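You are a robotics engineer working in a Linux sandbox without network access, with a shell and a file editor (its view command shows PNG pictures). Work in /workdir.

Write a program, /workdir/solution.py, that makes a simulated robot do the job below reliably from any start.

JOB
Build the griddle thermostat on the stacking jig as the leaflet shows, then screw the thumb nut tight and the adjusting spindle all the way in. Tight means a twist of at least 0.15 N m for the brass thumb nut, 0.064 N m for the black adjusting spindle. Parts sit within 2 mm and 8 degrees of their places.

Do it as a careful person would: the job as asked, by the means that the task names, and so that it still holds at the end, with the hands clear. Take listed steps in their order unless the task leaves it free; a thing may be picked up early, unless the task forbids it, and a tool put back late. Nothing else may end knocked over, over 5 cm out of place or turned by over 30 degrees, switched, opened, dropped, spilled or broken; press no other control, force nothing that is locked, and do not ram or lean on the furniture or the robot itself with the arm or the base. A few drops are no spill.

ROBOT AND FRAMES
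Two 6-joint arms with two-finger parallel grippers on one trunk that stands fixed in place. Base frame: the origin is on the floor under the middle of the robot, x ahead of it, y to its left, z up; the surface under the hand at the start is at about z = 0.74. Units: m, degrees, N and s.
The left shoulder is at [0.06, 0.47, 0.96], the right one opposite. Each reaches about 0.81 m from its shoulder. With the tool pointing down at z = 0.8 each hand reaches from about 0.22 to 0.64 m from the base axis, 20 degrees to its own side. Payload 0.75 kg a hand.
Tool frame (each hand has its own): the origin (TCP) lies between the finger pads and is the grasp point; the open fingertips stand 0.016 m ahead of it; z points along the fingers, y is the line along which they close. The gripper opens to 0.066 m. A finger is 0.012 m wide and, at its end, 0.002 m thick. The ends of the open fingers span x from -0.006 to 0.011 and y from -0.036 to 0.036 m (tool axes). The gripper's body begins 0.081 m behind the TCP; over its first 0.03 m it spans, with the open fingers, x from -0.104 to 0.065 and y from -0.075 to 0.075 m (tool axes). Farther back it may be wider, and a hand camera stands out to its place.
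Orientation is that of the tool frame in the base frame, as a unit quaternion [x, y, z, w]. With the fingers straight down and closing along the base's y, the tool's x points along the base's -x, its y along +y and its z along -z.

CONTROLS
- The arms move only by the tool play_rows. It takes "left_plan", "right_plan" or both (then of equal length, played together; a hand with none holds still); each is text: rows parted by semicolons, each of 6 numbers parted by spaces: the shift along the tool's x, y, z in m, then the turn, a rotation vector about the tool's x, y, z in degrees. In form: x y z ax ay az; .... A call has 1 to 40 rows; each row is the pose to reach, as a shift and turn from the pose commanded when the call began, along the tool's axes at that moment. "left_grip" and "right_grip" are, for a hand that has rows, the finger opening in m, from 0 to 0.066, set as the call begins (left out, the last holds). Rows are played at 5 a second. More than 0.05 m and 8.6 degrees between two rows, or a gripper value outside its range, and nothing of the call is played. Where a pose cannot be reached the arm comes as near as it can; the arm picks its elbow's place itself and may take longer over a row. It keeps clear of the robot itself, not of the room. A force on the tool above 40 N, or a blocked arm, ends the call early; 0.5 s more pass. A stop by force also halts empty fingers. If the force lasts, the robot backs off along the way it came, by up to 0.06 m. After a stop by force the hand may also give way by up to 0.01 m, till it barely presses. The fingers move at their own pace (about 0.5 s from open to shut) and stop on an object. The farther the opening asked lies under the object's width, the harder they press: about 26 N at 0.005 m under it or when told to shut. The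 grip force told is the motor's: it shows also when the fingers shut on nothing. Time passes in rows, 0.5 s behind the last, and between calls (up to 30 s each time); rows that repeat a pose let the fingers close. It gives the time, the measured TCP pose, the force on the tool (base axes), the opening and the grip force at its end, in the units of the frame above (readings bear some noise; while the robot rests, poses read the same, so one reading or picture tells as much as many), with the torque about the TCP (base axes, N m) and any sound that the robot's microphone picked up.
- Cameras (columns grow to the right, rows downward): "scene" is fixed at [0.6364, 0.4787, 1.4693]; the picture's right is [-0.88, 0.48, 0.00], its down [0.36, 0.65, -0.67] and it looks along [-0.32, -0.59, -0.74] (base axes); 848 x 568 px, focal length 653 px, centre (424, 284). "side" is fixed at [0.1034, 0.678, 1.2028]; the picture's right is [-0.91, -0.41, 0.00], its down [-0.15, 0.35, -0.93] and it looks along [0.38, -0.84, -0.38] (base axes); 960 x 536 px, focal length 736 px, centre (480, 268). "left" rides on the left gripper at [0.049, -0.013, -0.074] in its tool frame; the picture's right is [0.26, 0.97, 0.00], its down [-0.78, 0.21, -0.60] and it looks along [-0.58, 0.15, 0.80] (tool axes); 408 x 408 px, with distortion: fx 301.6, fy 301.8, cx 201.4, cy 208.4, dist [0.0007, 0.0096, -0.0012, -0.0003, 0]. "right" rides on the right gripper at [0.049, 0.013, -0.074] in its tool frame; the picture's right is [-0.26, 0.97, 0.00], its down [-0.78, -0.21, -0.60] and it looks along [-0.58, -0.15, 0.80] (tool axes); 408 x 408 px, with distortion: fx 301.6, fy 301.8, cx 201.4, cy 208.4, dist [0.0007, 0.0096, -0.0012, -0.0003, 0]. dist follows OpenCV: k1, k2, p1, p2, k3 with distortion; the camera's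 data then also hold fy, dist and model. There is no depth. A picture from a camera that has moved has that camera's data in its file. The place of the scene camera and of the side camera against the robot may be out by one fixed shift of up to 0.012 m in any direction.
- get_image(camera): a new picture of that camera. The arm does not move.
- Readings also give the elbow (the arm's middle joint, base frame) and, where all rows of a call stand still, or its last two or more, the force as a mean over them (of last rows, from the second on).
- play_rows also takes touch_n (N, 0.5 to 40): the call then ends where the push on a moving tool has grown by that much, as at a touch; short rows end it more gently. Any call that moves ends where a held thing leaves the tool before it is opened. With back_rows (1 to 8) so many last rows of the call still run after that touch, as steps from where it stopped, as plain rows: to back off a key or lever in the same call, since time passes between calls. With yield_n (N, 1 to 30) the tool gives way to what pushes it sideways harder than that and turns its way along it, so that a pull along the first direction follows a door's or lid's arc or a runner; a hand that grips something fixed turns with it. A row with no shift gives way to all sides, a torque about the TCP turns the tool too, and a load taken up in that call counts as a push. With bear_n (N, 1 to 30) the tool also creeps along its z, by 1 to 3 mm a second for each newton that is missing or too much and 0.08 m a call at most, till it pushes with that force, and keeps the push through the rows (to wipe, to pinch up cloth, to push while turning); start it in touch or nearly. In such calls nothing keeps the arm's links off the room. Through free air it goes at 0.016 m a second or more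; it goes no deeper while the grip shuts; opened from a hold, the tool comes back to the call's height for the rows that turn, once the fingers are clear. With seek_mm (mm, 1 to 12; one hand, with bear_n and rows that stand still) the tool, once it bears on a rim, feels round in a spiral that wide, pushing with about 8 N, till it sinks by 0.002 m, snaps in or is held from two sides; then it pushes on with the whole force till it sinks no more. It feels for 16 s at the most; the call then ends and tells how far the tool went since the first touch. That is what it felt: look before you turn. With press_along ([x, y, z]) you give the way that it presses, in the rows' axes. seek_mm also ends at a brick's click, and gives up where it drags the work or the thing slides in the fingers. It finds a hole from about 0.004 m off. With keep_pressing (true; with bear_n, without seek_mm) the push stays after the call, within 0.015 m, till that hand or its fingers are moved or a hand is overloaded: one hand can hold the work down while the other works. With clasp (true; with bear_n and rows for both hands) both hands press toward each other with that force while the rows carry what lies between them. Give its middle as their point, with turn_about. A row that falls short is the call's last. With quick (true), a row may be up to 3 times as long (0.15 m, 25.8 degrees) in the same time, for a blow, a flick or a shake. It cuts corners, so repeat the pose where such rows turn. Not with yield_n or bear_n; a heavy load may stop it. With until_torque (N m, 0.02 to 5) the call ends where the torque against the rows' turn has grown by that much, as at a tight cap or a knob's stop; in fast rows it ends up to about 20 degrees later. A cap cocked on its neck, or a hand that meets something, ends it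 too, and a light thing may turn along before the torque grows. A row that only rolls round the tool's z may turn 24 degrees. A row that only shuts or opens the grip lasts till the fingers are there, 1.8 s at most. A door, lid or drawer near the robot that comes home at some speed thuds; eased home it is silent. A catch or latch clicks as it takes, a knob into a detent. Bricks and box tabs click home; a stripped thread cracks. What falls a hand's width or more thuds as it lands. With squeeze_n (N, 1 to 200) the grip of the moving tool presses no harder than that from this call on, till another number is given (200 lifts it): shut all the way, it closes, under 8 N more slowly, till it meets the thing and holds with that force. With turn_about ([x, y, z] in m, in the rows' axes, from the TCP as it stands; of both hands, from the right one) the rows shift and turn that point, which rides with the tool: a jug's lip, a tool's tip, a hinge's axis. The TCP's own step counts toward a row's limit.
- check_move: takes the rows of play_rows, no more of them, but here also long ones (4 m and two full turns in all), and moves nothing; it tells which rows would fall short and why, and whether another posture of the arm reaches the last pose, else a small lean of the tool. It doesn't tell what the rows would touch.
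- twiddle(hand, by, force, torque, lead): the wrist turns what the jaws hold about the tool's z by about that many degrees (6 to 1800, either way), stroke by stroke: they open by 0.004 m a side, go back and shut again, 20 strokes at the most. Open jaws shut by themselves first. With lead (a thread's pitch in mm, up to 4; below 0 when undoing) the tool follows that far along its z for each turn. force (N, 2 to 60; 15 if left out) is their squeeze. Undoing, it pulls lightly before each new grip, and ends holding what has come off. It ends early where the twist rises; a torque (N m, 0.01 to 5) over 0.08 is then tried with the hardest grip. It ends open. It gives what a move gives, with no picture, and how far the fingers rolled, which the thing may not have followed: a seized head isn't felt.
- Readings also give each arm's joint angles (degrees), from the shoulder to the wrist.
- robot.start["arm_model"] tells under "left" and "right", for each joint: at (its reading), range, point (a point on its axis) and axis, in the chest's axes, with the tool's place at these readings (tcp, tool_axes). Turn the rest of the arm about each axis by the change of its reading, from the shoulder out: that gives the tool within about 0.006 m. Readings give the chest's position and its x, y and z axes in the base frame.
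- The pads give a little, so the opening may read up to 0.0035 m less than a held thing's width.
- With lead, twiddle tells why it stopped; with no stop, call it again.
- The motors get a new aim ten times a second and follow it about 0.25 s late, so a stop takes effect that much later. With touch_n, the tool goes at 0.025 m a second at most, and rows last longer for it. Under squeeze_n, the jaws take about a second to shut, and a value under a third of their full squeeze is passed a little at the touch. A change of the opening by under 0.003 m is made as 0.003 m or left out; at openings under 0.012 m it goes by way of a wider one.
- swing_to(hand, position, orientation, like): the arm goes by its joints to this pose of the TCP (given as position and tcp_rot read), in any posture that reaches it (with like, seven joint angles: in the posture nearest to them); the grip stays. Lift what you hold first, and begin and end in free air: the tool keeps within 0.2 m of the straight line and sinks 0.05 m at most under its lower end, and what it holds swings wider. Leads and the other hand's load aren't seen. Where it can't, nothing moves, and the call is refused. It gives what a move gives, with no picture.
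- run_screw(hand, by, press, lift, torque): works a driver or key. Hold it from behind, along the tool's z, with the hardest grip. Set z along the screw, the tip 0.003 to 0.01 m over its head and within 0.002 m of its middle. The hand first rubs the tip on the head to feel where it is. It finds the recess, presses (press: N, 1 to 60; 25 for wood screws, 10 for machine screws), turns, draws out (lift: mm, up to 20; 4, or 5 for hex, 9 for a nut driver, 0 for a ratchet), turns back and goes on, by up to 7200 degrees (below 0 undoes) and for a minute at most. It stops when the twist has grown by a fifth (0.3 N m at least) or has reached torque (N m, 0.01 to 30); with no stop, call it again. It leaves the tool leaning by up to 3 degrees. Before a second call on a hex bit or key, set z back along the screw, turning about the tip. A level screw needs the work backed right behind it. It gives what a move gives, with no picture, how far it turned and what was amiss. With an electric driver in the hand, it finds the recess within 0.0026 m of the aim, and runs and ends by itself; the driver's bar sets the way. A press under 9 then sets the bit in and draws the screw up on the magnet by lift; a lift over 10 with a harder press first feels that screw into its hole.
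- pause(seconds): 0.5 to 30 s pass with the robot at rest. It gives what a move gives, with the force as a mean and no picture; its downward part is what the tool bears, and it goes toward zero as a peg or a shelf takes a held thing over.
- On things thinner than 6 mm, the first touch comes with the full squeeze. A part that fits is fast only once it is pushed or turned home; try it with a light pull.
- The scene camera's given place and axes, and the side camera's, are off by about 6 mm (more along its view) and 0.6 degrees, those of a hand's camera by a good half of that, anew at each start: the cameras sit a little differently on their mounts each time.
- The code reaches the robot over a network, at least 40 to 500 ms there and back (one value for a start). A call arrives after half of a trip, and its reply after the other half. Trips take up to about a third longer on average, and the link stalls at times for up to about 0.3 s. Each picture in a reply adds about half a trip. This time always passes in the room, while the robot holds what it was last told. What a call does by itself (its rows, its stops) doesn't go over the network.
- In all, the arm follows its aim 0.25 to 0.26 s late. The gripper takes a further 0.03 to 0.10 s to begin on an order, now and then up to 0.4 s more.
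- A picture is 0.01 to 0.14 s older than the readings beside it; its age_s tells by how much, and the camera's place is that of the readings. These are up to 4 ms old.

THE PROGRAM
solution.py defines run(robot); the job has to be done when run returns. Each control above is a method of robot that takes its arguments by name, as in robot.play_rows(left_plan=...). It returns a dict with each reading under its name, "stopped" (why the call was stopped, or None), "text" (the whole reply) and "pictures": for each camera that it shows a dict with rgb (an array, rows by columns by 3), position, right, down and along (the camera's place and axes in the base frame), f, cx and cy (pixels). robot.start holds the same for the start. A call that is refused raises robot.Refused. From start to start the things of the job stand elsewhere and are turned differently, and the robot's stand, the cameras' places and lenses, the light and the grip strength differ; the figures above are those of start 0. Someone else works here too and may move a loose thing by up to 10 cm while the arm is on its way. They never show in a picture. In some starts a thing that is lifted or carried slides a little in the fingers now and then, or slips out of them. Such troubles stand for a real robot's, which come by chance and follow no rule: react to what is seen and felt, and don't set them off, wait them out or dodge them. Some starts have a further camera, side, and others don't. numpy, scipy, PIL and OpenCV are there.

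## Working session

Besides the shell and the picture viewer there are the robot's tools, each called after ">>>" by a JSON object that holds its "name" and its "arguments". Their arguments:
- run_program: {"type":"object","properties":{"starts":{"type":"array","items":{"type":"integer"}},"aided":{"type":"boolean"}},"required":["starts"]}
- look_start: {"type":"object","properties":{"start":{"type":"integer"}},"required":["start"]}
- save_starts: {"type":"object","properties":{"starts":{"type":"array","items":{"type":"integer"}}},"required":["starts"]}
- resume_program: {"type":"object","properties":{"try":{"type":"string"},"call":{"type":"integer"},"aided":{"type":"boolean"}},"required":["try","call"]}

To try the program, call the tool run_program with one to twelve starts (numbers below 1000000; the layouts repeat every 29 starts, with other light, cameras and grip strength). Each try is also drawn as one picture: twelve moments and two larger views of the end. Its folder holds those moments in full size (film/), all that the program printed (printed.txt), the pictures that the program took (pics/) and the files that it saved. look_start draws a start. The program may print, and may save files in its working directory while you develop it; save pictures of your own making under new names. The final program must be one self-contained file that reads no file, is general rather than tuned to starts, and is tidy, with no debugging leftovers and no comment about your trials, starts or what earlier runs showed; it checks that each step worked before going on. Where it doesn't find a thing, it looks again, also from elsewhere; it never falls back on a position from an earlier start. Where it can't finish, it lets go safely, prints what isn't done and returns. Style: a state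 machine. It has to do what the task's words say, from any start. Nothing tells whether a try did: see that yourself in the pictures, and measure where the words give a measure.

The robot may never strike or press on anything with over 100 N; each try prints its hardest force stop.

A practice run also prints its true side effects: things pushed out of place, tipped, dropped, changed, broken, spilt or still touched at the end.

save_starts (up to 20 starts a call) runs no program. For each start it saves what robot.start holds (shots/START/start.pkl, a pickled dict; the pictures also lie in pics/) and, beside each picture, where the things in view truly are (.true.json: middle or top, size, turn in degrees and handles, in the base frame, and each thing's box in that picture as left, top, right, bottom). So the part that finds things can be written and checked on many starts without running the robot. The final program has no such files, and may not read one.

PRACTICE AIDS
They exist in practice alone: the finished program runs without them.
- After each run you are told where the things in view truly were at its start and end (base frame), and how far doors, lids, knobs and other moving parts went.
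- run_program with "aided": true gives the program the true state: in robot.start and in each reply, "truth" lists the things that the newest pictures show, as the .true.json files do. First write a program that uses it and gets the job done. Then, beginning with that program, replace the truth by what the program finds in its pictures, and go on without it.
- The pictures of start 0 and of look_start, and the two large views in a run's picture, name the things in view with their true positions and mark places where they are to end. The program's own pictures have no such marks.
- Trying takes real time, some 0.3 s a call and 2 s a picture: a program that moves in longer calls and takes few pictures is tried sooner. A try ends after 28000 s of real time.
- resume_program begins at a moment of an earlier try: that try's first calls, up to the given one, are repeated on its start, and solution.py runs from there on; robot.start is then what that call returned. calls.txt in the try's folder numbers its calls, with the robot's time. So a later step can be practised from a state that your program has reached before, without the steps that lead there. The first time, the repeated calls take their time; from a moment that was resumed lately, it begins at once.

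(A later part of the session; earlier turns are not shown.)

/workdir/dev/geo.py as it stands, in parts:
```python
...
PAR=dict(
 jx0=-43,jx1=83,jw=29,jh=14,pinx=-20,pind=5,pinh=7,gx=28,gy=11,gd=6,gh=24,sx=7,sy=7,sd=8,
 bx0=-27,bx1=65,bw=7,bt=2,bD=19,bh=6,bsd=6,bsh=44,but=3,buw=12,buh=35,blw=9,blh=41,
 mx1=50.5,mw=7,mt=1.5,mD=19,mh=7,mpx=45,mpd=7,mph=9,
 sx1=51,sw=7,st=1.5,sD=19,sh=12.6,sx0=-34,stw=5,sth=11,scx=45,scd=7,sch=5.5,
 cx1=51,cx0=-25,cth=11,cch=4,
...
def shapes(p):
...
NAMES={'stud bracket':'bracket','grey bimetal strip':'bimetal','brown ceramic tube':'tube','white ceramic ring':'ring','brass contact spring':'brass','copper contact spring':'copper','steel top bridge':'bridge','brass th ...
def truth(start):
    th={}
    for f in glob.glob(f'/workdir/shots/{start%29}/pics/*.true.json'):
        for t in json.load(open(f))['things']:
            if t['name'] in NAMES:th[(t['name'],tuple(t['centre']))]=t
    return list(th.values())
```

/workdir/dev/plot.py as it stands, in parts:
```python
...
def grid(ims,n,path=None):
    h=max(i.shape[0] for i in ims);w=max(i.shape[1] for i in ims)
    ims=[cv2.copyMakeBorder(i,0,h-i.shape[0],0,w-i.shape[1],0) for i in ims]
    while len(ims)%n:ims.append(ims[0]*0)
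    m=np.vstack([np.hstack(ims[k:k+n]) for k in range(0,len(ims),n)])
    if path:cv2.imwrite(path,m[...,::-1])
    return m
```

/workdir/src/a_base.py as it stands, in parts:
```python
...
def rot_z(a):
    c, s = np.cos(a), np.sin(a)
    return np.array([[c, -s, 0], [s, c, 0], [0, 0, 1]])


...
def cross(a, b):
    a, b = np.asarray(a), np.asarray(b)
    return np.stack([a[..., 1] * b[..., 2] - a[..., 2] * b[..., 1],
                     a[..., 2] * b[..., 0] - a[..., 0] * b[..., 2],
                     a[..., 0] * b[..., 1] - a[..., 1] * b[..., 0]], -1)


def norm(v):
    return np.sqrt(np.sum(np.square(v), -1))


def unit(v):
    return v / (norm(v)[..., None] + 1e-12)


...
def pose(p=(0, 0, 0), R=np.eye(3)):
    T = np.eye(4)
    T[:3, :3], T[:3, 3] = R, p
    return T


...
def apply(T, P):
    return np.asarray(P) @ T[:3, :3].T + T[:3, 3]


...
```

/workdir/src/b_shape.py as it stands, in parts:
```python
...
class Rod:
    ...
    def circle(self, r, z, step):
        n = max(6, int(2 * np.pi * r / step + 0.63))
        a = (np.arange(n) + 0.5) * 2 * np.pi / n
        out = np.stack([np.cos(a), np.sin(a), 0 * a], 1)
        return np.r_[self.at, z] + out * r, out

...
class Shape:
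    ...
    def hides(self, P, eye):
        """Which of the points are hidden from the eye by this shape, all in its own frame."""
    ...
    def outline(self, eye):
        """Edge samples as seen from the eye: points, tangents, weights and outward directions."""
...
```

```bash
cd /workdir && cat src/a_base.py src/b_shape.py dev/geo.py
```

```text
import itertools

import cv2
import numpy as np
from scipy.spatial import ConvexHull
from scipy.spatial.transform import Rotation

MM = 0.001
DEG = np.pi / 180
UP = np.array([0.0, 0.0, 1.0])
TABLE_Z = 0.74


# ---------------------------------------------------------------- poses

def rot_x(a):
    c, s = np.cos(a), np.sin(a)
    return np.array([[1, 0, 0], [0, c, -s], [0, s, c]])


def rot_y(a):
    c, s = np.cos(a), np.sin(a)
    return np.array([[c, 0, s], [0, 1, 0], [-s, 0, c]])


def rot_z(a):
    c, s = np.cos(a), np.sin(a)
    return np.array([[c, -s, 0], [s, c, 0], [0, 0, 1]])


def rot_exp(w):
    return cv2.Rodrigues(np.array(w, float))[0]


def rot_log(R):
    return Rotation.from_matrix(R).as_rotvec()


def cross(a, b):
    a, b = np.asarray(a), np.asarray(b)
    return np.stack([a[..., 1] * b[..., 2] - a[..., 2] * b[..., 1],
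                     a[..., 2] * b[..., 0] - a[..., 0] * b[..., 2],
                     a[..., 0] * b[..., 1] - a[..., 1] * b[..., 0]], -1)


def norm(v):
    return np.sqrt(np.sum(np.square(v), -1))


def unit(v):
    return v / (norm(v)[..., None] + 1e-12)


def wrap(a):
    return (a + np.pi) % (2 * np.pi) - np.pi


def pose(p=(0, 0, 0), R=np.eye(3)):
    T = np.eye(4)
    T[:3, :3], T[:3, 3] = R, p
    return T


def inv(T):
    return pose(-T[:3, :3].T @ T[:3, 3], T[:3, :3].T)


def apply(T, P):
    return np.asarray(P) @ T[:3, :3].T + T[:3, 3]


def shifted(T, d):
    return pose(T[:3, 3] + d, T[:3, :3])


def nudged(T, d):
    """T shifted by d[:3] and turned about its own origin by d[3:], in the outer frame's axes."""
    return pose(T[:3, 3] + d[:3], rot_exp(d[3:]) @ T[:3, :3])


def gap(A, B):
    """The nudge that takes pose B to pose A."""
    return np.r_[A[:3, 3] - B[:3, 3], rot_log(A[:3, :3] @ B[:3, :3].T)]


def turned_about(T, centre, R):
    return pose(centre + R @ (T[:3, 3] - centre), R @ T[:3, :3])


def yaw_of(T):
    return np.arctan2(T[1, 0], T[0, 0])


def tilt_of(T):
    return np.arccos(np.clip(T[2, 2], -1, 1))


def skew(v):
    return np.array([[0, -v[2], v[1]], [v[2], 0, -v[0]], [-v[1], v[0], 0]])
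# ---------------------------------------------------------------- solid shapes

class Block:
    """A box, given by its spans in mm."""

    def __init__(self, x, y, z, stuff):
        self.lo = np.array([x[0], y[0], z[0]]) * MM
        self.hi = np.array([x[1], y[1], z[1]]) * MM
        self.stuff = stuff

    def depth(self, P):
        """How far points lie outside (negative inside)."""
        d = np.maximum(self.lo - P, P - self.hi)
        return norm(np.maximum(d, 0)) + np.minimum(d.max(-1), 0)

    def span(self, P, D):
        """Where the rays P + t D enter and leave."""
        D = np.where(np.abs(D) < 1e-9, 1e-9, D)
        a, b = (self.lo - P) / D, (self.hi - P) / D
        return np.minimum(a, b).max(-1), np.maximum(a, b).min(-1)

    def edges(self, step):
        """Per edge: points, and the normals of the two faces that meet there."""
        for k in range(3):
            i, j = (k + 1) % 3, (k + 2) % 3
            n = int((self.hi[k] - self.lo[k]) / step + 0.63)
            for si, sj in itertools.product((-1, 1), repeat=2) if n else ():
                P = np.zeros((n, 3))
                P[:, k] = self.lo[k] + (self.hi[k] - self.lo[k]) * (np.arange(n) + 0.5) / n
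                P[:, i] = self.hi[i] if si > 0 else self.lo[i]
                P[:, j] = self.hi[j] if sj > 0 else self.lo[j]
                yield P, np.tile(si * np.eye(3)[i], (n, 1)), np.tile(sj * np.eye(3)[j], (n, 1))

    def faces(self, step):
        for k, s in itertools.product(range(3), (-1, 1)):
            axes = [self.lo[i] + (self.hi[i] - self.lo[i]) * (np.arange(n) + 0.5) / n
                    for i, n in enumerate(np.ceil((self.hi - self.lo) / step).astype(int))]
            axes[k] = [self.hi[k] if s > 0 else self.lo[k]]
            P = np.stack(np.meshgrid(*axes), -1).reshape(-1, 3)
            yield P, np.tile(s * np.eye(3)[k], (len(P), 1))


class Rod:
    """An upright cylinder or blunt cone, given in mm. As a bore it is cut out of a shape."""

    def __init__(self, d, z, stuff=None, at=(0, 0)):
        self.r0, self.r1 = np.broadcast_to(d, 2) * MM / 2
        self.z0, self.z1 = np.array(z) * MM
        self.at = np.array(at) * MM
        self.stuff = stuff

    def radius(self, z):
        return self.r0 + (self.r1 - self.r0) * np.clip((z - self.z0) / (self.z1 - self.z0), 0, 1)

    def depth(self, P):
        z = P[..., 2]
        a, b = norm(P[..., :2] - self.at) - self.radius(z), np.maximum(self.z0 - z, z - self.z1)
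        return np.hypot(np.maximum(a, 0), np.maximum(b, 0)) + np.minimum(np.maximum(a, b), 0)

    def span(self, P, D, radius=None):
        r = radius or min(self.r0, self.r1) * 0.7 + max(self.r0, self.r1) * 0.3
        x, y = P[:, 0] - self.at[0], P[:, 1] - self.at[1]
        a = D[:, 0] ** 2 + D[:, 1] ** 2 + 1e-12
        b = x * D[:, 0] + y * D[:, 1]
        root = np.sqrt(np.maximum(b * b - a * (x * x + y * y - r * r), 0))
        dz = np.where(np.abs(D[:, 2]) < 1e-9, 1e-9, D[:, 2])
        t0, t1 = (self.z0 - P[:, 2]) / dz, (self.z1 - P[:, 2]) / dz
        return np.maximum((-b - root) / a, np.minimum(t0, t1)), np.minimum((-b + root) / a, np.maximum(t0, t1))

    def circle(self, r, z, step):
        n = max(6, int(2 * np.pi * r / step + 0.63))
        a = (np.arange(n) + 0.5) * 2 * np.pi / n
        out = np.stack([np.cos(a), np.sin(a), 0 * a], 1)
        return np.r_[self.at, z] + out * r, out

    def edges(self, step):
        for r, z, s in ((self.r0, self.z0, -1), (self.r1, self.z1, 1)):
            P, out = self.circle(r, z, step)
            yield P, out, np.tile(s * UP, (len(P), 1))

    def levels(self, step):
        n = int((self.z1 - self.z0) / step + 0.63)
        return self.z0 + (self.z1 - self.z0) * (np.arange(n) + 0.5) / max(n, 1)

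    def faces(self, step):
        for z in self.levels(step):
            yield self.circle(self.radius(z), z, step)
        for r, z, s in ((self.r0, self.z0, -1), (self.r1, self.z1, 1)):
            for ring in np.arange(r - min(step, r) * 0.55, 0, -step * 0.8):
                P = self.circle(ring, z, step)[0]
                yield P, np.tile(s * UP, (len(P), 1))


class Shape:
    """Blocks and rods less bores, with sample points on the edges and faces."""

    def __init__(self, solids, bores=(), marks=(), step=1.3):
        self.solids, self.bores, self.step = solids, bores, step * MM
        found = [self._edge(*e, s.stuff, 1) for s in solids for e in s.edges(self.step)]
        found += [self._edge(*e, None, -1) for b in bores for e in b.edges(self.step)]
        for mark in marks:
            P, out = mark.circle(mark.r1, mark.z1, self.step)
            found.append((P, cross(UP, out), out, np.tile(UP, (len(P), 1)), np.ones(len(P))))
        self.P, self.T, self.N1, self.N2, self.W = (np.concatenate(c) for c in zip(*found))
        self.flanks = [(s.at, z, s.radius(z), (s.r1 - s.r0) / (s.z1 - s.z0))
                       for s in solids if isinstance(s, Rod) for z in s.levels(self.step)]
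        self.flanks = [np.array(c) for c in zip(*self.flanks)]
        skin = [(P, N, np.full(len(P), s.stuff)) for s in solids for P, N in s.faces(1.6 * self.step)]
        P, N, stuff = (np.concatenate(c) for c in zip(*skin))
        keep = (self.depth(P + 0.2 * MM * N) > 0) & (self.depth(P - 0.2 * MM * N) < 0)
        for mark in marks:
            keep &= mark.depth(P) > MM
        self.skin, self.skin_normal, self.skin_stuff = P[keep], N[keep], stuff[keep]
        self.hull = self.P[ConvexHull(self.P).vertices]
        self.centre = (self.P.min(0) + self.P.max(0)) / 2
        self.reach = norm(self.P - self.centre).max()

    def _edge(self, P, A, B, stuff, side):
        """Keeps the samples of a primitive's edge that are an edge of the whole shape."""
        A = A * side
        filled = sum(self.depth(P + 0.12 * MM * (i * A + j * B)) < 0 for i in (-1, 1) for j in (-1, 1))
        keep = (filled == 1) | (filled == 3)
        weight = np.where(filled == 1, 1.0, 0.4)
        B = np.where((filled == 3)[:, None], -B, B)
        return P[keep], cross(A, B)[keep], A[keep], B[keep], weight[keep]

    def depth(self, P, bored=True):
        d = np.min([s.depth(P) for s in self.solids], 0)
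        for b in self.bores if bored else ():
            d = np.maximum(d, -b.depth(P))
        return d

    def hides(self, P, eye):
        """Which of the points are hidden from the eye by this shape, all in its own frame."""
        D = unit(eye - P)
        hidden = np.zeros(len(P), bool)
        near = np.flatnonzero(norm(cross(self.centre - P, D)) < self.reach)
        if len(near):
            P, D = P[near], D[near]
            holes = [b.span(P, D, max(b.r0, b.r1)) for b in self.bores]
            for s in self.solids:
                a, b = s.span(P, D)
                a = np.maximum(a, 0)
                hit = b - a > 0.25 * MM
                for c, d in holes:
                    hit &= (c > a + 0.25 * MM) | (d < b - 0.25 * MM)
                hidden[near] |= hit
        return hidden

    def outline(self, eye):
        """Edge samples as seen from the eye: points, tangents, weights and outward directions."""
        D = unit(eye - self.P)
        a, b = np.sum(D * self.N1, 1), np.sum(D * self.N2, 1)
        P, T, W, out = self.P, self.T, self.W, (self.N1 + self.N2) * ((a > 0) != (b > 0))[:, None]
        keep = (a > 0) | (b > 0)
        if self.flanks:
            at, z, r, slope = self.flanks
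            to_eye = eye[:2] - at
            c = (r + slope * (eye[2] - z)) / (norm(to_eye) + 1e-9)
            for s in (-1, 1):
                ang = np.arctan2(to_eye[:, 1], to_eye[:, 0]) + s * np.arccos(np.clip(c, -1, 1))
                radial = np.c_[np.cos(ang), np.sin(ang), 0 * ang]
                Q = np.c_[at, z] + radial * r[:, None]
                P, T = np.r_[P, Q], np.r_[T, unit(UP + radial * slope[:, None])]
                W, out = np.r_[W, np.ones(len(Q))], np.r_[out, radial]
                keep = np.r_[keep, np.abs(c) < 0.95]
        return P, T, W, out, keep
import sys,pickle,glob,json,os,time
sys.path.insert(0,'/workdir/dev')
from plot import *
for f in ('a_base','b_shape'):exec(open(f'/workdir/src/{f}.py').read())
np.set_printoptions(suppress=True,linewidth=200,precision=2)
PAR=dict(
 jx0=-43,jx1=83,jw=29,jh=14,pinx=-20,pind=5,pinh=7,gx=28,gy=11,gd=6,gh=24,sx=7,sy=7,sd=8,
 bx0=-27,bx1=65,bw=7,bt=2,bD=19,bh=6,bsd=6,bsh=44,but=3,buw=12,buh=35,blw=9,blh=41,
 mx1=50.5,mw=7,mt=1.5,mD=19,mh=7,mpx=45,mpd=7,mph=9,
 sx1=51,sw=7,st=1.5,sD=19,sh=12.6,sx0=-34,stw=5,sth=11,scx=45,scd=7,sch=5.5,
 cx1=51,cx0=-25,cth=11,cch=4,
 tx1=66.5,tw=7,tt=3,tD=19,th=7,tbx=45,tbd=14,tbh=12,tbi=8,
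 uD=11.6,ud=7.5,uh=26,rD=22,rd=13.5,rh=8,nD=24,nd=7.5,nh=13,
 kD=26,kh=13,kl=36,kd=6,kcd=10,kch=3,ktd=5,kth=4,
 rkx=63,rky=68,rkh=8,rlx=20,rlw=3,rly=55,rlh=17,rsx=8,
 trx=73,try_=50,trx0=-12,trx1=31,trl0=-37,trl1=-11,tpx=-34,tpy=24,tpd=4,tph=16,tsx=44,tsy=24,tsd=14,tsi=7,tsh=34)
def shapes(p):
    p=type('P',(),p);S={}
    scr=lambda x0,x1,y,z,a,b:[Rod(p.sd,(z-1,z+0.1),at=(x,s*(y-b))) for x in(x0+a,x1-a) for s in(-1,1)]
    S['jig']=lambda:Shape([Block((p.jx0,p.jx1),(-p.jw,p.jw),(-p.jh,0),0),Rod(p.pind,(0,p.pinh),0,(p.pinx,0)),Rod((p.pind,2),(p.pinh,p.pinh+2),0,(p.pinx,0))]+[r for s in(-1,1) for r in(Rod(p.gd,(0,p.gh),0,(p.gx,s*p.gy)),Rod((p.gd,2),(p.gh,p.gh+3),0,(p.gx,s*p.gy)))],marks=scr(p.jx0,p.jx1,p.jw,0,p.sx,p.sy),step=2)
    S['bracket']=lambda:Shape([Block((p.bx0,p.bx1),(-p.bw,p.bw),(0,p.bt),0),Rod(p.bD,(0,p.bt),0),Rod(p.bsd,(p.bt,p.bsh-1),0),Rod((p.bsd,p.bsd-2),(p.bsh-1,p.bsh),0),Block((p.bx1-p.but,p.bx1),(-p.buw,p.buw),(0,p.buh),0),Block((p.bx1-p.but,p.bx1),(-p.buw,-p.blw),(p.buh,p.blh),0),Block((p.bx1-p.but,p.bx1),(p.blw,p.buw),(p.buh,p.blh),0)],[Rod(p.bh,(0,p.bt),at=(p.pinx,0))])
    S['bimetal']=lambda:Shape([Block((0,p.mx1),(-p.mw,p.mw),(0,p.mt),0),Rod(p.mD,(0,p.mt),0),Rod(p.mpd,(p.mt,p.mph),0,(p.mpx,0))],[Rod(p.mh,(0,p.mt))])
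    S['brass']=lambda:Shape([Block((0,p.sx1),(-p.sw,p.sw),(0,p.st),0),Rod(p.sD,(0,p.st),0),Block((p.sx0,0),(-p.stw,p.stw),(0,p.st),0),Block((p.sx0,p.sx0+p.st),(-p.stw,p.stw),(p.st,p.sth),0),Rod(p.scd,(p.st,p.sch),0,(p.scx,0))],[Rod(p.sh,(0,p.st))])
    S['copper']=lambda:Shape([Block((0,p.cx1),(-p.sw,p.sw),(0,p.st),0),Rod(p.sD,(0,p.st),0),Block((p.cx0,0),(-p.stw,p.stw),(0,p.st),0),Block((p.cx0,p.cx0+p.st),(-p.stw,p.stw),(p.st,p.cth),0),Rod(p.scd,(-p.cch,0),0,(p.scx,0))],[Rod(p.sh,(0,p.st))])
    S['bridge']=lambda:Shape([Block((0,p.tx1),(-p.tw,p.tw),(0,p.tt),0),Rod(p.tD,(0,p.tt),0),Rod(p.tbd,(p.tt,p.tbh),0,(p.tbx,0))],[Rod(p.th,(0,p.tt)),Rod(p.tbi,(0,p.tbh),at=(p.tbx,0))])
    S['tube']=lambda:Shape([Rod(p.uD,(0,p.uh),0)],[Rod(p.ud,(0,p.uh))])
    S['ring']=lambda:Shape([Rod(p.rD,(0,p.rh),0)],[Rod(p.rd,(0,p.rh))])
    S['nut']=lambda:Shape([Rod(p.nD,(0,p.nh),0)],[Rod(p.nd,(0,p.nh))])
    S['spindle']=lambda:Shape([Rod(p.kD,(p.kl-p.kh,p.kl),0),Rod(p.kcd,(p.kl-p.kh-p.kch,p.kl-p.kh),0),Rod(p.kd,(p.kth,p.kl-p.kh-p.kch),0),Rod(p.ktd,(0,p.kth),0)])
    S['rack']=lambda:Shape([Block((-p.rkx,p.rkx),(-p.rky,p.rky),(0,p.rkh),0)]+[Block((s*p.rlx-p.rlw,s*p.rlx+p.rlw),(-p.rly,p.rly),(p.rkh,p.rlh),0) for s in(-1,1)],marks=scr(-p.rkx,p.rkx,p.rky,p.rkh,p.rsx,p.rsx),step=2.5)
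    S['tray']=lambda:Shape([Block((-p.trx,p.trx),(-p.try_,p.try_),(0,p.rkh),0)]+[Block((x-p.rlw,x+p.rlw),(p.trl0,p.trl1),(p.rkh,p.rlh),0) for x in(p.trx0,p.trx1)]+[Rod(p.tpd,(p.rkh,p.tph),0,(p.tpx,p.tpy)),Rod(p.tsd,(p.rkh,p.tsh),0,(p.tsx,p.tsy))],[Rod(p.tsi,(p.rkh,p.tsh),at=(p.tsx,p.tsy))],marks=scr(-p.trx,p.trx,p.try_,p.rkh,p.rsx,p.rsx),step=2.5)
    return S
NAMES={'stud bracket':'bracket','grey bimetal strip':'bimetal','brown ceramic tube':'tube','white ceramic ring':'ring','brass contact spring':'brass','copper contact spring':'copper','steel top bridge':'bridge','brass thumb nut':'nut','black adjusting spindle':'spindle'}
def truth(start):
    th={}
    for f in glob.glob(f'/workdir/shots/{start%29}/pics/*.true.json'):
        for t in json.load(open(f))['things']:
            if t['name'] in NAMES:th[(t['name'],tuple(t['centre']))]=t
    return list(th.values())
```

```bash
cd /workdir && cat dev/kin.py dev/arm.py dev/plot.py solution.py
```

```text
import numpy as np
from scipy.spatial.transform import Rotation as Rot
SIDE={'left':1,'right':-1}
L1,L2,L3,OFF=0.30588,0.3,0.19975,np.radians(11.31)
LO=np.radians([-175,-104,18,-175,-105,-175]);HI=np.radians([175,70,178,175,126,175])
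def Rz(a):c,s=np.cos(a),np.sin(a);return np.array([[c,-s,0],[s,c,0],[0,0,1.]])
def Ry(a):c,s=np.cos(a),np.sin(a);return np.array([[c,0,s],[0,1.,0],[-s,0,c]])
def Rx(a):c,s=np.cos(a),np.sin(a);return np.array([[1.,0,0],[0,c,-s],[0,s,c]])
def sh(h):return np.array([0.06,0.47*SIDE[h],0.96])
def fk(h,q):
    s=SIDE[h];A=Rz(-s*q[0]);e=sh(h)+A@Ry(q[1]+OFF)[:,2]*L1
    B=A@Ry(q[1]+q[2]);w=e+B[:,2]*L2
    R=B@Rz(-s*q[3])@Ry(q[4])@Rz(-s*q[5])
    return w+R[:,2]*L3,R
def ik(h,p,R):
    s=SIDE[h];w=p-R[:,2]*L3-sh(h);az=np.arctan2(w[1],w[0]);r=np.hypot(w[0],w[1]);d=np.linalg.norm(w)
    c=(d*d-L1*L1-L2*L2)/(2*L1*L2)
    if abs(c)>1:return None
    b=np.arccos(c);a=np.arctan2(r,w[2])-np.arctan2(L2*np.sin(b),L1+L2*np.cos(b))
    q2=a-OFF;q3=b+OFF
    M=(Rz(az)@Ry(q2+q3)).T@R
    q5=np.arccos(np.clip(M[2,2],-1,1));q4=np.arctan2(M[1,2],M[0,2]);q6=np.arctan2(M[2,1],-M[2,0])
    return np.array([-s*az,q2,q3,-s*q4,q5,-s*q6])
def margin(h,p,R):
    q=ik(h,p,R)
    if q is None:return -1
    return np.degrees(min((q-LO).min(),(HI-q).min()))
def orth(M):u,_,vt=np.linalg.svd(M);return u@vt
CAM={'left':(np.array([0.049,-0.013,-0.074]),orth(np.array([[0.26,0.97,0],[-0.78,0.21,-0.6],[-0.58,0.15,0.8]]).T)),
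     'right':(np.array([0.049,0.013,-0.074]),orth(np.array([[-0.26,0.97,0],[-0.78,-0.21,-0.6],[-0.58,-0.15,0.8]]).T))}
def look(h,cp,target,rolls=range(0,360,10),pref=None):
    a=target-cp;a=a/np.linalg.norm(a)
    d=np.array([0,0,1.])-a*a[2] if abs(a[2])<0.99 else np.array([1.,0,0])-a*a[0]
    d/=np.linalg.norm(d);Rc0=np.stack([np.cross(d,a),d,a],1);best=None
    for ro in rolls:
        R=Rc0@Rz(np.radians(ro))@CAM[h][1].T;p=cp-R@CAM[h][0];m=margin(h,p,R)
        if m<3:continue
        q=ik(h,p,R)
        sc=min(m,15)-abs(np.degrees(q[3]))*0.05-abs(np.degrees(q[5]))*0.02-max(0,25-np.degrees(q[4]))
        if best is None or sc>best[0]:best=(sc,p,R,q)
    return best
def jac(h,q):
    p,R=fk(h,q);J=np.zeros((6,6))
    for j in range(6):
        d=q.copy();d[j]+=1e-6;p2,R2=fk(h,d);J[:3,j]=(p2-p)/1e-6;J[3:,j]=Rot.from_matrix(R2@R.T).as_rotvec()/1e-6
    return J
import numpy as np, pickle, time
from kin import *
class Arm:
    def __init__(s,robot,h):
        s.r=robot;s.h=h;s.upd(robot.start);s.cp=s.p.copy();s.cR=s.R.copy();s.log=[]
    def upd(s,o):
        s.o=o;s.p=np.array(o[s.h+'_position']);s.R=Rot.from_quat(o[s.h+'_tcp_rot']).as_matrix()
        s.q=np.radians(np.delete(o[s.h+'_joint angles'],2))
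    def rows(s,poses,grip=None,**kw):
        rows=[np.r_[s.cR.T@(p-s.cp),Rot.from_matrix(s.cR.T@R).as_rotvec(degrees=True)] for p,R in poses]
        a={s.h+'_plan':';'.join(' '.join('%.6f'%v for v in r) for r in rows)}
        if grip is not None:a[s.h+'_grip']=grip
        o=s.r.play_rows(**a,**kw);s.upd(o);s.cp,s.cR=poses[-1][0].copy(),poses[-1][1].copy()
        return o
    def show(s,tag=''):
        o=s.o
        print(tag,s.h,s.cp.round(4),'err',((s.p-s.cp)*1000).round(1),Rot.from_matrix(s.R@s.cR.T).as_rotvec(degrees=True).round(2),'F',o[s.h+'_ft_force'],'q',np.degrees(s.q).round(1),o['stopped'] or '',[l for l in o['text'].split('\n') if 'reach' in l] or '')
    def go(s,p,R,grip=None,step=0.03,hold=0,**kw):
        w=Rot.from_matrix(s.cR.T@R).as_rotvec()
        n=int(max(1,np.ceil(np.linalg.norm(p-s.cp)/step),np.ceil(np.degrees(np.linalg.norm(w))/8)))
        P=[(s.cp+(p-s.cp)*(i+1)/n,s.cR@Rot.from_rotvec(w*(i+1)/n).as_matrix()) for i in range(n)]
        return s.rows(P+[P[-1]]*hold,grip,**kw)
    def goj(s,p,R,grip=None):
        q0=ik(s.h,s.cp,s.cR);q1=ik(s.h,p,R);n=1
        while True:
            P=[(s.cp,s.cR)]+[fk(s.h,q0+(q1-q0)*(i+1)/n) for i in range(n)]
            if all(np.linalg.norm(a[0]-b[0])<0.04 and np.degrees(Rot.from_matrix(a[1].T@b[1]).magnitude())<8 for a,b in zip(P,P[1:])):break
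            n+=1
        P=P[1:]
        while P:
            o=s.rows(P[:20],grip);P=P[20:]
        return o
    def snap(s,tag=''):
        o=s.r.get_image(camera=s.h);pic=o['pictures'][s.h]
        s.log.append(dict(tag=tag,h=s.h,pic=pic,p=s.p,R=s.R,q=s.q,cp=s.cp,cR=s.cR,o={k:v for k,v in s.o.items() if k!='pictures'},truth=o.get('truth')))
        return pic
import numpy as np, cv2
COL=[(200,0,0),(0,150,0),(0,0,220),(200,120,0),(160,0,160),(0,150,150),(0,0,0)]
def plot(series,title='',w=500,h=300,line=True):
    im=np.full((h,w,3),255,np.uint8)
    X=np.concatenate([np.asarray(s[0],float) for s in series]);Y=np.concatenate([np.asarray(s[1],float) for s in series])
    x0,x1,y0,y1=X.min(),X.max()+1e-9,Y.min(),Y.max()+1e-9
    f=lambda x,y:(int(50+(x-x0)/(x1-x0)*(w-60)),int(h-20-(y-y0)/(y1-y0)*(h-40)))
    for v in np.linspace(y0,y1,5):cv2.line(im,f(x0,v),f(x1,v),(225,225,225));cv2.putText(im,'%.3g'%v,(0,f(x0,v)[1]+4),0,0.38,(0,0,0))
    for v in np.linspace(x0,x1,5):cv2.putText(im,'%.3g'%v,(f(v,y0)[0]-15,h-4),0,0.38,(0,0,0))
    for k,(x,y) in enumerate(series):
        P=[f(a,b) for a,b in zip(x,y)]
        for p in P:cv2.circle(im,p,2,COL[k%7],-1)
        if line:cv2.polylines(im,[np.array(P)],False,COL[k%7],1,cv2.LINE_AA)
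    cv2.putText(im,title,(55,12),0,0.45,(0,0,0));return im
def grid(ims,n,path=None):
    h=max(i.shape[0] for i in ims);w=max(i.shape[1] for i in ims)
    ims=[cv2.copyMakeBorder(i,0,h-i.shape[0],0,w-i.shape[1],0) for i in ims]
    while len(ims)%n:ims.append(ims[0]*0)
    m=np.vstack([np.hstack(ims[k:k+n]) for k in range(0,len(ims),n)])
    if path:cv2.imwrite(path,m[...,::-1])
    return m
import sys; sys.path.insert(0,'/workdir/dev')
from arm import *
np.set_printoptions(suppress=True,linewidth=200,precision=2)
BODY=np.array([[x,y,z] for x in(-0.135,0.07) for y in(-0.075,0.075) for z in(-0.075,-0.15)])
TIPS=np.array([[0,0.036,0.016],[0,-0.036,0.016]])
def views(h,t,dist,n,zmin,rng):
    out=[]
    for k in range(3000):
        az=rng.uniform(0,2*np.pi);el=np.radians(rng.choice([30,45,60,75,88]))
        a=-np.array([np.cos(az)*np.cos(el),np.sin(az)*np.cos(el),np.sin(el)])
        b=look(h,t-a*dist,t,rolls=[rng.uniform(0,360)])
        if b is None:continue
        _,p,R,q=b
        p=p+R@CAM[h][1][:,1]*dist*0.18
        if margin(h,p,R)<4:continue
        B=p+BODY@R.T;T=p+TIPS@R.T
        if abs(q[3])>1.4 or q[4]<0.3 or B[:,2].min()<0.83 or T[:,2].min()<zmin:continue
        X=np.vstack([B,T])
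        if ((X[:,0]-0.6-(X[:,2]-0.74)*0.6)>-0.01).any():continue
        out.append((a,p,R,ik(h,p,R)))
    if not out:return []
    sel=[out[0]]
    while len(sel)<min(n,len(out)):
        sel.append(max(out,key=lambda o:min(np.linalg.norm(o[0]-s[0]) for s in sel)))
    return sorted(sel,key=lambda o:o[3][5])
def run(robot):
    L=Arm(robot,'left');A=Arm(robot,'right');t0=time.time();rng=np.random.default_rng(0)
    T={}
    for t in robot.start['truth']['things'] if isinstance(robot.start['truth'],dict) else robot.start['truth']:T.setdefault(t['name'],np.array(t['centre']))
    off=T['grey bimetal strip']-[0.43,0.177,0.762]
    T['jig']=np.array([0.485,-0.036,0.76])+off
    T['rack']=np.array([0.45,0.18,0.76])+off
    L.goj(np.array([0.3,0.45,1.0]),Ry(np.pi))
    rec=[]
    def visit(A,name,n,dist,zmin):
        for a,p,R,q in views(A.h,T[name],dist,n,zmin,rng):
            up=np.array([0,0,0.05])
            A.go(A.cp+up,A.cR) if margin(A.h,A.cp+up,A.cR)>0 else None
            A.goj(p+up if margin(A.h,p+up,R)>0 else p,R)
            qa=A.q;A.go(p,R);rec.append((A.h,qa,ik(A.h,p,R),A.q));A.snap(name)
    visit(A,'jig',10,0.18,0.81)
    for name,n in (('stud bracket',8),('steel top bridge',8),('brass thumb nut',3),('black adjusting spindle',4),('brown ceramic tube',4),('white ceramic ring',3)):
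        visit(A,name,n,0.15,0.80 if 'stud' in name else 0.785)
    A.go(A.cp+[0,0,0.04],A.cR);A.goj(np.array([0.3,-0.45,1.0]),Ry(np.pi))
    visit(L,'rack',10,0.15,0.79);visit(L,'copper contact spring',6,0.14,0.775);visit(L,'black adjusting spindle',3,0.15,0.785);visit(L,'jig',4,0.18,0.81)
    pickle.dump(A.log+L.log,open('log.pkl','wb'));pickle.dump(rec,open('rec.pkl','wb'))
    print(time.time()-t0)
```

View /workdir/start0/pics/000_scene.png

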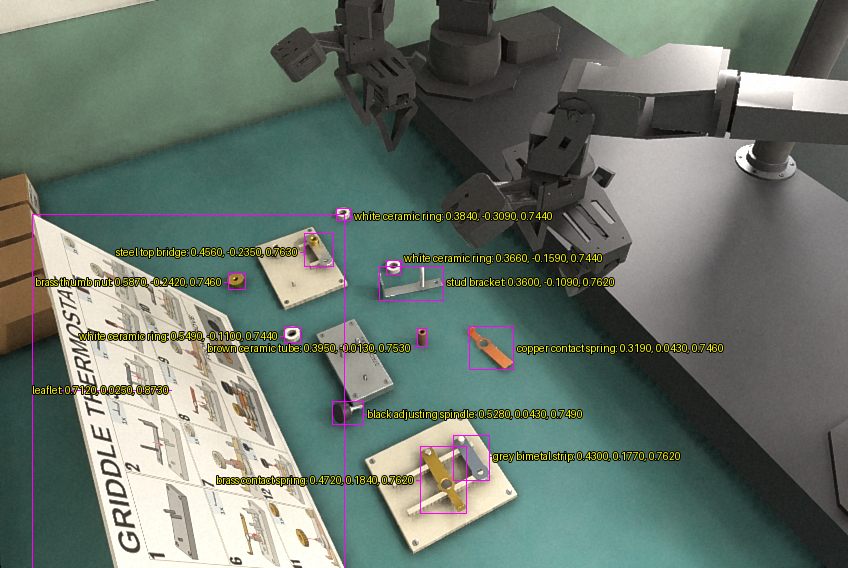

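```bash
cd /workdir && python -c "
import sys;sys.path.insert(0,'dev')
from geo import *
L=pickle.load(open('runs/008_start0/log.pkl','rb'))
grid([L[i]['pic']['rgb'] for i in (0,3,6,10,13,18,21,26,29,36,40,46)],4,'v/a.png')
print(L[0].keys(), L[0]['pic'].keys())
print(L[0]['truth'])
"; cat runs/008_start0/printed.txt | tail -5; ls runs/008_start0 | head -20
```

```text
dict_keys(['tag', 'h', 'pic', 'p', 'R', 'q', 'cp', 'cR', 'o', 'truth']) dict_keys(['position', 'right', 'down', 'along', 'f', 'cx', 'cy', 'fy', 'dist', 'model', 'age_s', 'rgb'])
[{'name': 'stud bracket', 'centre': [0.36, -0.109, 0.762], 'size': [0.092, 0.024, 0.044], 'yaw': -14.0, 'tilt': 0, 'foot_top_z': [0.74, 0.784]}, {'name': 'grey bimetal strip', 'centre': [0.43, 0.177, 0.762], 'size': [0.06, 0.019, 0.009], 'yaw': -90.0, 'tilt': 0, 'foot_top_z': [0.757, 0.766]}, {'name': 'brown ceramic tube', 'centre': [0.395, -0.013, 0.753], 'size': [0.012, 0.011, 0.026], 'yaw': -175.0, 'tilt': 0, 'foot_top_z': [0.74, 0.766]}, {'name': 'white ceramic ring', 'centre': [0.549, -0.11, 0.744], 'size': [0.022, 0.021, 0.008], 'yaw': 30.0, 'tilt': 0, 'foot_top_z': [0.74, 0.748]}, {'name': 'brass contact spring', 'centre': [0.472, 0.184, 0.762], 'size': [0.085, 0.019, 0.011], 'yaw': -90.0, 'tilt': 0, 'foot_top_z': [0.757, 0.768]}, {'name': 'white ceramic ring', 'centre': [0.366, -0.159, 0.744], 'size': [0.022, 0.021, 0.008], 'yaw': 169.0, 'tilt': 0, 'foot_top_z': [0.74, 0.748]}, {'name': 'copper contact spring', 'centre': [0.319, 0.043, 0.746], 'size': [0.076, 0.019, 0.015], 'yaw': 100.0, 'tilt': 3, 'foot_top_z': [0.736, 0.755]}, {'name': 'white ceramic ring', 'centre': [0.384, -0.309, 0.744], 'size': [0.022, 0.021, 0.008], 'yaw': -8.0, 'tilt': 0, 'foot_top_z': [0.74, 0.748]}, {'name': 'steel top bridge', 'centre': [0.456,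 -0.235, 0.763], 'size': [0.076, 0.019, 0.012], 'yaw': -88.0, 'tilt': 0, 'foot_top_z': [0.757, 0.769]}, {'name': 'brass thumb nut', 'centre': [0.587, -0.242, 0.746], 'size': [0.024, 0.023, 0.013], 'yaw': -34.0, 'tilt': 0, 'foot_top_z': [0.74, 0.753]}, {'name': 'black adjusting spindle', 'centre': [0.528, 0.043, 0.749], 'size': [0.026, 0.025, 0.036], 'yaw': 97.0, 'tilt': 67, 'foot_top_z': [0.73, 0.767]}, {'name': 'leaflet', 'centre': [0.712, 0.025, 0.873], 'size': [0.42, 0.193, 0.265], 'yaw': -89.0, 'tilt': 0, 'foot_top_z': [0.74, 1.005]}, {'name': 'box of brass springs', 'centre': [0.876, -0.311, 0.765], 'size': [0.075, 0.095, 0.05], 'yaw': -87.0, 'tilt': 0, 'foot_top_z': [0.74, 0.79]}]
167.85292863845825
calls.txt
film
film.png
log.pkl
pics
printed.txt
rec.pkl
solution.py
```

View /workdir/v/a.png

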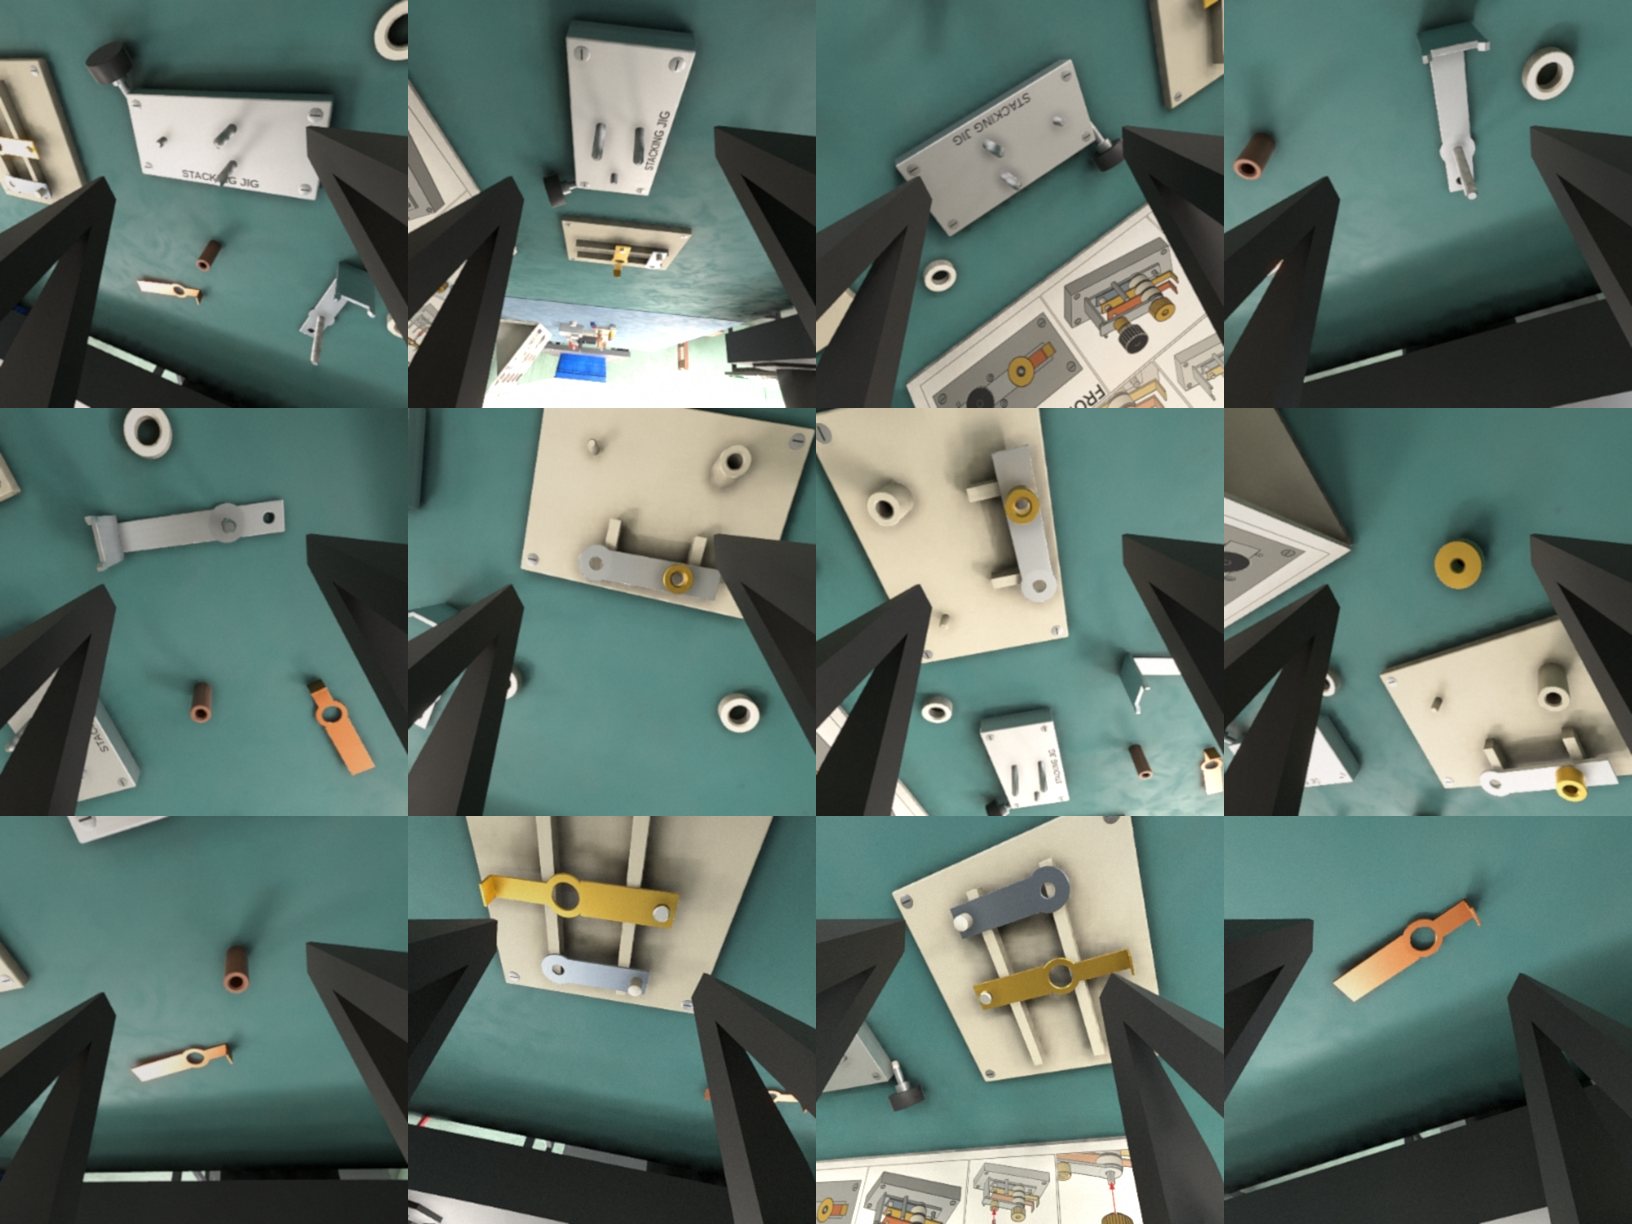

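```bash
cd /workdir && cat > src/c_view.py <<'EOF'
# ---------------------------------------------------------------- pictures and edge fitting

TO_OPPONENT = np.array([[0.33, 0.42, 0.25], [0.8, -0.8, 0.0], [0.3, 0.3, -0.6]], np.float32)
WAYS = 8


class View:
    """One picture, free of distortion, with the pose T of its camera."""

    def __init__(self, pic):
        self.f, self.c = pic['f'], np.array([pic['cx'], pic['cy']], float)
        rgb = np.ascontiguousarray(pic['rgb'][..., :3])
        self.h, self.w = rgb.shape[:2]
        if pic.get('dist') is not None:
            K = np.array([[self.f, 0, self.c[0]], [0, pic['fy'], self.c[1]], [0, 0, 1]])
            plain = np.array([[self.f, 0, self.c[0]], [0, self.f, self.c[1]], [0, 0, 1]])
            maps = cv2.initUndistortRectifyMap(K, np.array(pic['dist']), None, plain, (self.w, self.h), cv2.CV_32FC1)
            rgb = cv2.remap(rgb, *maps, cv2.INTER_CUBIC, borderMode=cv2.BORDER_REPLICATE)
        self.c = self.c - PIXEL_MIDDLE
        self.rgb = rgb
        u, _, vt = np.linalg.svd(np.array([pic['right'], pic['down'], pic['along']]).T)
        self.T = pose(pic['position'], u @ vt)
        self.free = np.ones((self.h, self.w), bool)
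        self._img = self._ways = None

    @property
    def img(self):
        if self._img is None:
            self._img = cv2.GaussianBlur(self.rgb.astype(np.float32) @ TO_OPPONENT.T, (0, 0), 0.6)
        return self._img

    @property
    def ways(self):
        """For each of a few directions, how clear an edge runs across it at each pixel (0 to 1)."""
        if self._ways is None:
            gx, gy = (cv2.Sobel(self.img, cv2.CV_32F, *d, scale=0.125) for d in ((1, 0), (0, 1)))
            xx, xy, yy = (gx * gx).sum(2), (gx * gy).sum(2), (gy * gy).sum(2)
            total = xx + yy + 1e-6
            strength = total / (total + 36) * self.free
            self._ways = np.empty((WAYS, self.h, self.w), np.float32)
            for k in range(WAYS):
                c, s = np.cos(k * np.pi / WAYS), np.sin(k * np.pi / WAYS)
                self._ways[k] = strength * ((c * c * xx + 2 * c * s * xy + s * s * yy) / total) ** 4
        return self._ways

    def forget(self):
        self._img = self._ways = None

    def project(self, P):
        C = (P - self.T[:3, 3]) @ self.T[:3, :3]
        return C[..., :2] / np.maximum(C[..., 2:], 1e-4) * self.f + self.c

    def ray(self, uv):
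        xy = (np.asarray(uv, float) - self.c) / self.f
        return unit(np.concatenate([xy, np.ones_like(xy[..., :1])], -1) @ self.T[:3, :3].T)

    def on_plane(self, uv, z):
        D = self.ray(uv)
        return self.T[:3, 3] + D * ((z - self.T[2, 3]) / np.minimum(D[..., 2], -1e-3))[..., None]

    def shows(self, uv, margin=2):
        ok = (uv >= margin).all(-1) & (uv[..., 0] < self.w - 1 - margin) & (uv[..., 1] < self.h - 1 - margin)
        at = np.where(ok[..., None], uv + 0.5, 0).astype(int)
        return ok & self.free[at[..., 1], at[..., 0]]


class Trace:
    """The edges that a shape at pose T shows in a view."""

    def __init__(self, view, shape, T, others=(), every=1):
        eye = view.T[:3, 3]
        own_eye = apply(inv(T), eye)
        P, tangent, weight, out, keep = shape.outline(own_eye)
        index = np.flatnonzero(keep)[::every]
        index = index[view.shows(view.project(apply(T, P[index])))]
        index = index[~shape.hides(P[index] + 0.15 * MM * unit(own_eye - P[index]), own_eye)]
        for other, place in others:
            to_other = inv(place)
            index = index[~other.hides(apply(to_other @ T, P[index]), apply(to_other, eye))]
        self.view, self.index = view, index
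        self.own, self.own_tangent, self.own_out, self.weight = P[index], tangent[index], out[index], weight[index]
        self.place(T)

    def place(self, T):
        view = self.view
        self.P = apply(T, self.own)
        self.uv = view.project(self.P)
        along = view.project(self.P + 0.1 * MM * self.own_tangent @ T[:3, :3].T) - self.uv
        self.length = norm(along) / (0.1 * MM)
        self.normal = unit(along) @ np.array([[0, 1], [-1, 0]])

    def measure(self, spread):
        """Looks across each edge sample for the picture's edge: offsets in pixels, and trust in them."""
        view = self.view
        if not len(self.uv):
            return np.zeros(0), np.zeros(0)
        step = 0.5 if spread < 2.1 else 1.0
        s = np.arange(-np.ceil(2.2 * spread + 1.5), np.ceil(2.2 * spread + 1.5) + 0.1, step)
        at = (self.uv[:, None] + self.normal[:, None] * s[:, None]).astype(np.float32)
        side = (self.normal[:, None] @ np.array([[0, 0.9], [-0.9, 0]])).astype(np.float32)
        profile = sum(cv2.remap(view.img, at + k * side, None, cv2.INTER_LINEAR, borderMode=cv2.BORDER_REPLICATE)
                      for k in (-1, 0, 1)) / 3
        slope = norm(profile[:, 2:] - profile[:, :-2]) / (2 * step)
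        a, b, c = slope[:, :-2], slope[:, 1:-1], slope[:, 2:]
        peak = (b >= a) & (b > c) & view.shows(at[:, 2:-2], 1)
        where = s[2:-2] + step * np.clip(0.5 * (a - c) / np.minimum(a - 2 * b + c, -1e-6), -0.5, 0.5)
        odds = peak * b * b / (b * b + 36) * np.exp(-0.5 * (where / spread) ** 2)
        total = odds.sum(1) + 1e-9
        offset = (odds * where).sum(1) / total
        scatter = (odds * (where - offset[:, None]) ** 2).sum(1) / total
        self.match = odds.max(1)
        return offset, self.weight * total / (total + 0.25) / (1 + 4 * scatter / spread ** 2)

    def slopes(self):
        """Pixels across the edge for each metre that a sample moves, in the base frame."""
        view = self.view
        C = (self.P - view.T[:3, 3]) @ view.T[:3, :3]
        g = np.c_[self.normal, -np.sum(self.normal * C[:, :2], 1) / C[:, 2]] * (view.f / C[:, 2:])
        return g @ view.T[:3, :3].T

    def jacobian(self, centre):
        """Pixels across the edge for a nudge of the shape about this centre."""
        g = self.slopes()
        return np.c_[g, cross(self.P - centre, g)]


def best_shift(traces, reach):
    """The shift of the traced edges in their picture that matches best, and the match (0 to 1)."""
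    view = traces[0].view
    uv, normal, weight = (np.concatenate([getattr(t, n) for t in traces]) for n in ('uv', 'normal', 'weight'))
    if len(uv) < 8:
        return np.zeros(2), 0.0
    ways = np.pad(view.ways, ((0, 0), (reach, reach + 1), (reach, reach + 1)), constant_values=0.1)
    way = np.round(np.arctan2(normal[:, 1], normal[:, 0]) / np.pi * WAYS).astype(int) % WAYS
    score = np.zeros((2 * reach + 1, 2 * reach + 1), np.float32)
    for (u, v), k, w in zip((uv + 0.5).astype(int), way, weight):
        score += w * ways[k, v:v + 2 * reach + 1, u:u + 2 * reach + 1]
    score = cv2.GaussianBlur(score, (0, 0), 1.0)
    v, u = np.unravel_index(score.argmax(), score.shape)
    return np.array([u - reach, v - reach], float), score.max() / weight.sum()
EOF
sed -i 's/^WAYS = 8/WAYS = 8\nPIXEL_MIDDLE = 0.0/' src/c_view.py
python - <<'EOF'
import re
s=open('/workdir/dev/geo.py').read()
s=s.replace("for f in ('a_base','b_shape')","for f in ('a_base','b_shape','c_view')")
s=s.replace("jx0=-43,jx1=83","jx0=-44,jx1=80").replace("gx=28","gx=27")
s=s.replace("rkx=63,rky=68","rkx=62,rky=68").replace("rlx=20","rlx=19")
s=s.replace("trx=73,try_=50,trx0=-12,trx1=31,trl0=-37,trl1=-11,tpx=-34,tpy=24,tpd=4,tph=16,tsx=44,tsy=24","trx=70,try_=50,trx0=-18,trx1=29,trl0=-41,trl1=-13,tpx=-37,tpy=22,tpd=4,tph=16,tsx=33,tsy=22")
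s+='''
def draw(view,items,scale=2,base=None,box=None):
    im=cv2.resize(view.rgb,None,fx=scale,fy=scale,interpolation=cv2.INTER_CUBIC) if base is None else base
    for k,(sh,T) in enumerate(items):
        t=Trace(view,sh,T,[o for j,o in enumerate(items) if j!=k])
        for u in t.uv:cv2.circle(im,tuple(np.round(((u+0.5)*scale-0.5)*16).astype(int)),12,(255,0,0),-1,cv2.LINE_AA,4)
    if box is not None:
        x,y,r=[int(v*scale) for v in box];im=cv2.copyMakeBorder(im,r,r,r,r,0);x=np.clip(x,0,im.shape[1]-2*r);y=np.clip(y,0,im.shape[0]-2*r);im=im[y:y+2*r,x:x+2*r]
    return im
def finger_mask(rgbs):
    g=np.array([r.max(2) for r in rgbs]);m=(np.percentile(g,85,axis=0)<75).astype(np.uint8)
    m=cv2.morphologyEx(m,cv2.MORPH_OPEN,np.ones((5,5),np.uint8))
    return cv2.dilate(m,np.ones((7,7),np.uint8))==0
def place(sh,t):
    T=pose(R=rot_z(t['yaw']*DEG));c=(sh.P.min(0)+sh.P.max(0))/2
    T[:3,3]=np.array(t['centre'])-T[:3,:3]@c
    return T
'''
open('/workdir/dev/geo.py','w').write(s)
EOF
cat > dev/t1.py <<'EOF'
from geo import *
L=pickle.load(open('/workdir/runs/008_start0/log.pkl','rb'))
S={k:f() for k,f in shapes(PAR).items()}
items=[]
for t in truth(0):
    n=NAMES[t['name']]
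    if n in('spindle',):continue
    items.append((S[n],place(S[n],t)))
Rm=rot_z(-np.pi/2)
items+=[(S['jig'],pose((0.487,-0.004,0.754),Rm)),(S['rack'],pose((0.471,0.175,0.74),Rm)),(S['tray'],pose((0.488,-0.226,0.74),Rm))]
M={h:finger_mask([l['pic']['rgb'] for l in L if l['h']==h]) for h in('left','right')}
ims=[]
for i in (0,6,13,18,21,36):
    l=L[i];v=View(l['pic']);v.free=M[l['h']]
    ims.append(draw(v,items,scale=1.5))
grid(ims,3,'/workdir/v/a.png')
EOF
cd dev && time python t1.py
```

```text
real	0m1.425s
user	0m1.208s
sys	0m0.179s
```

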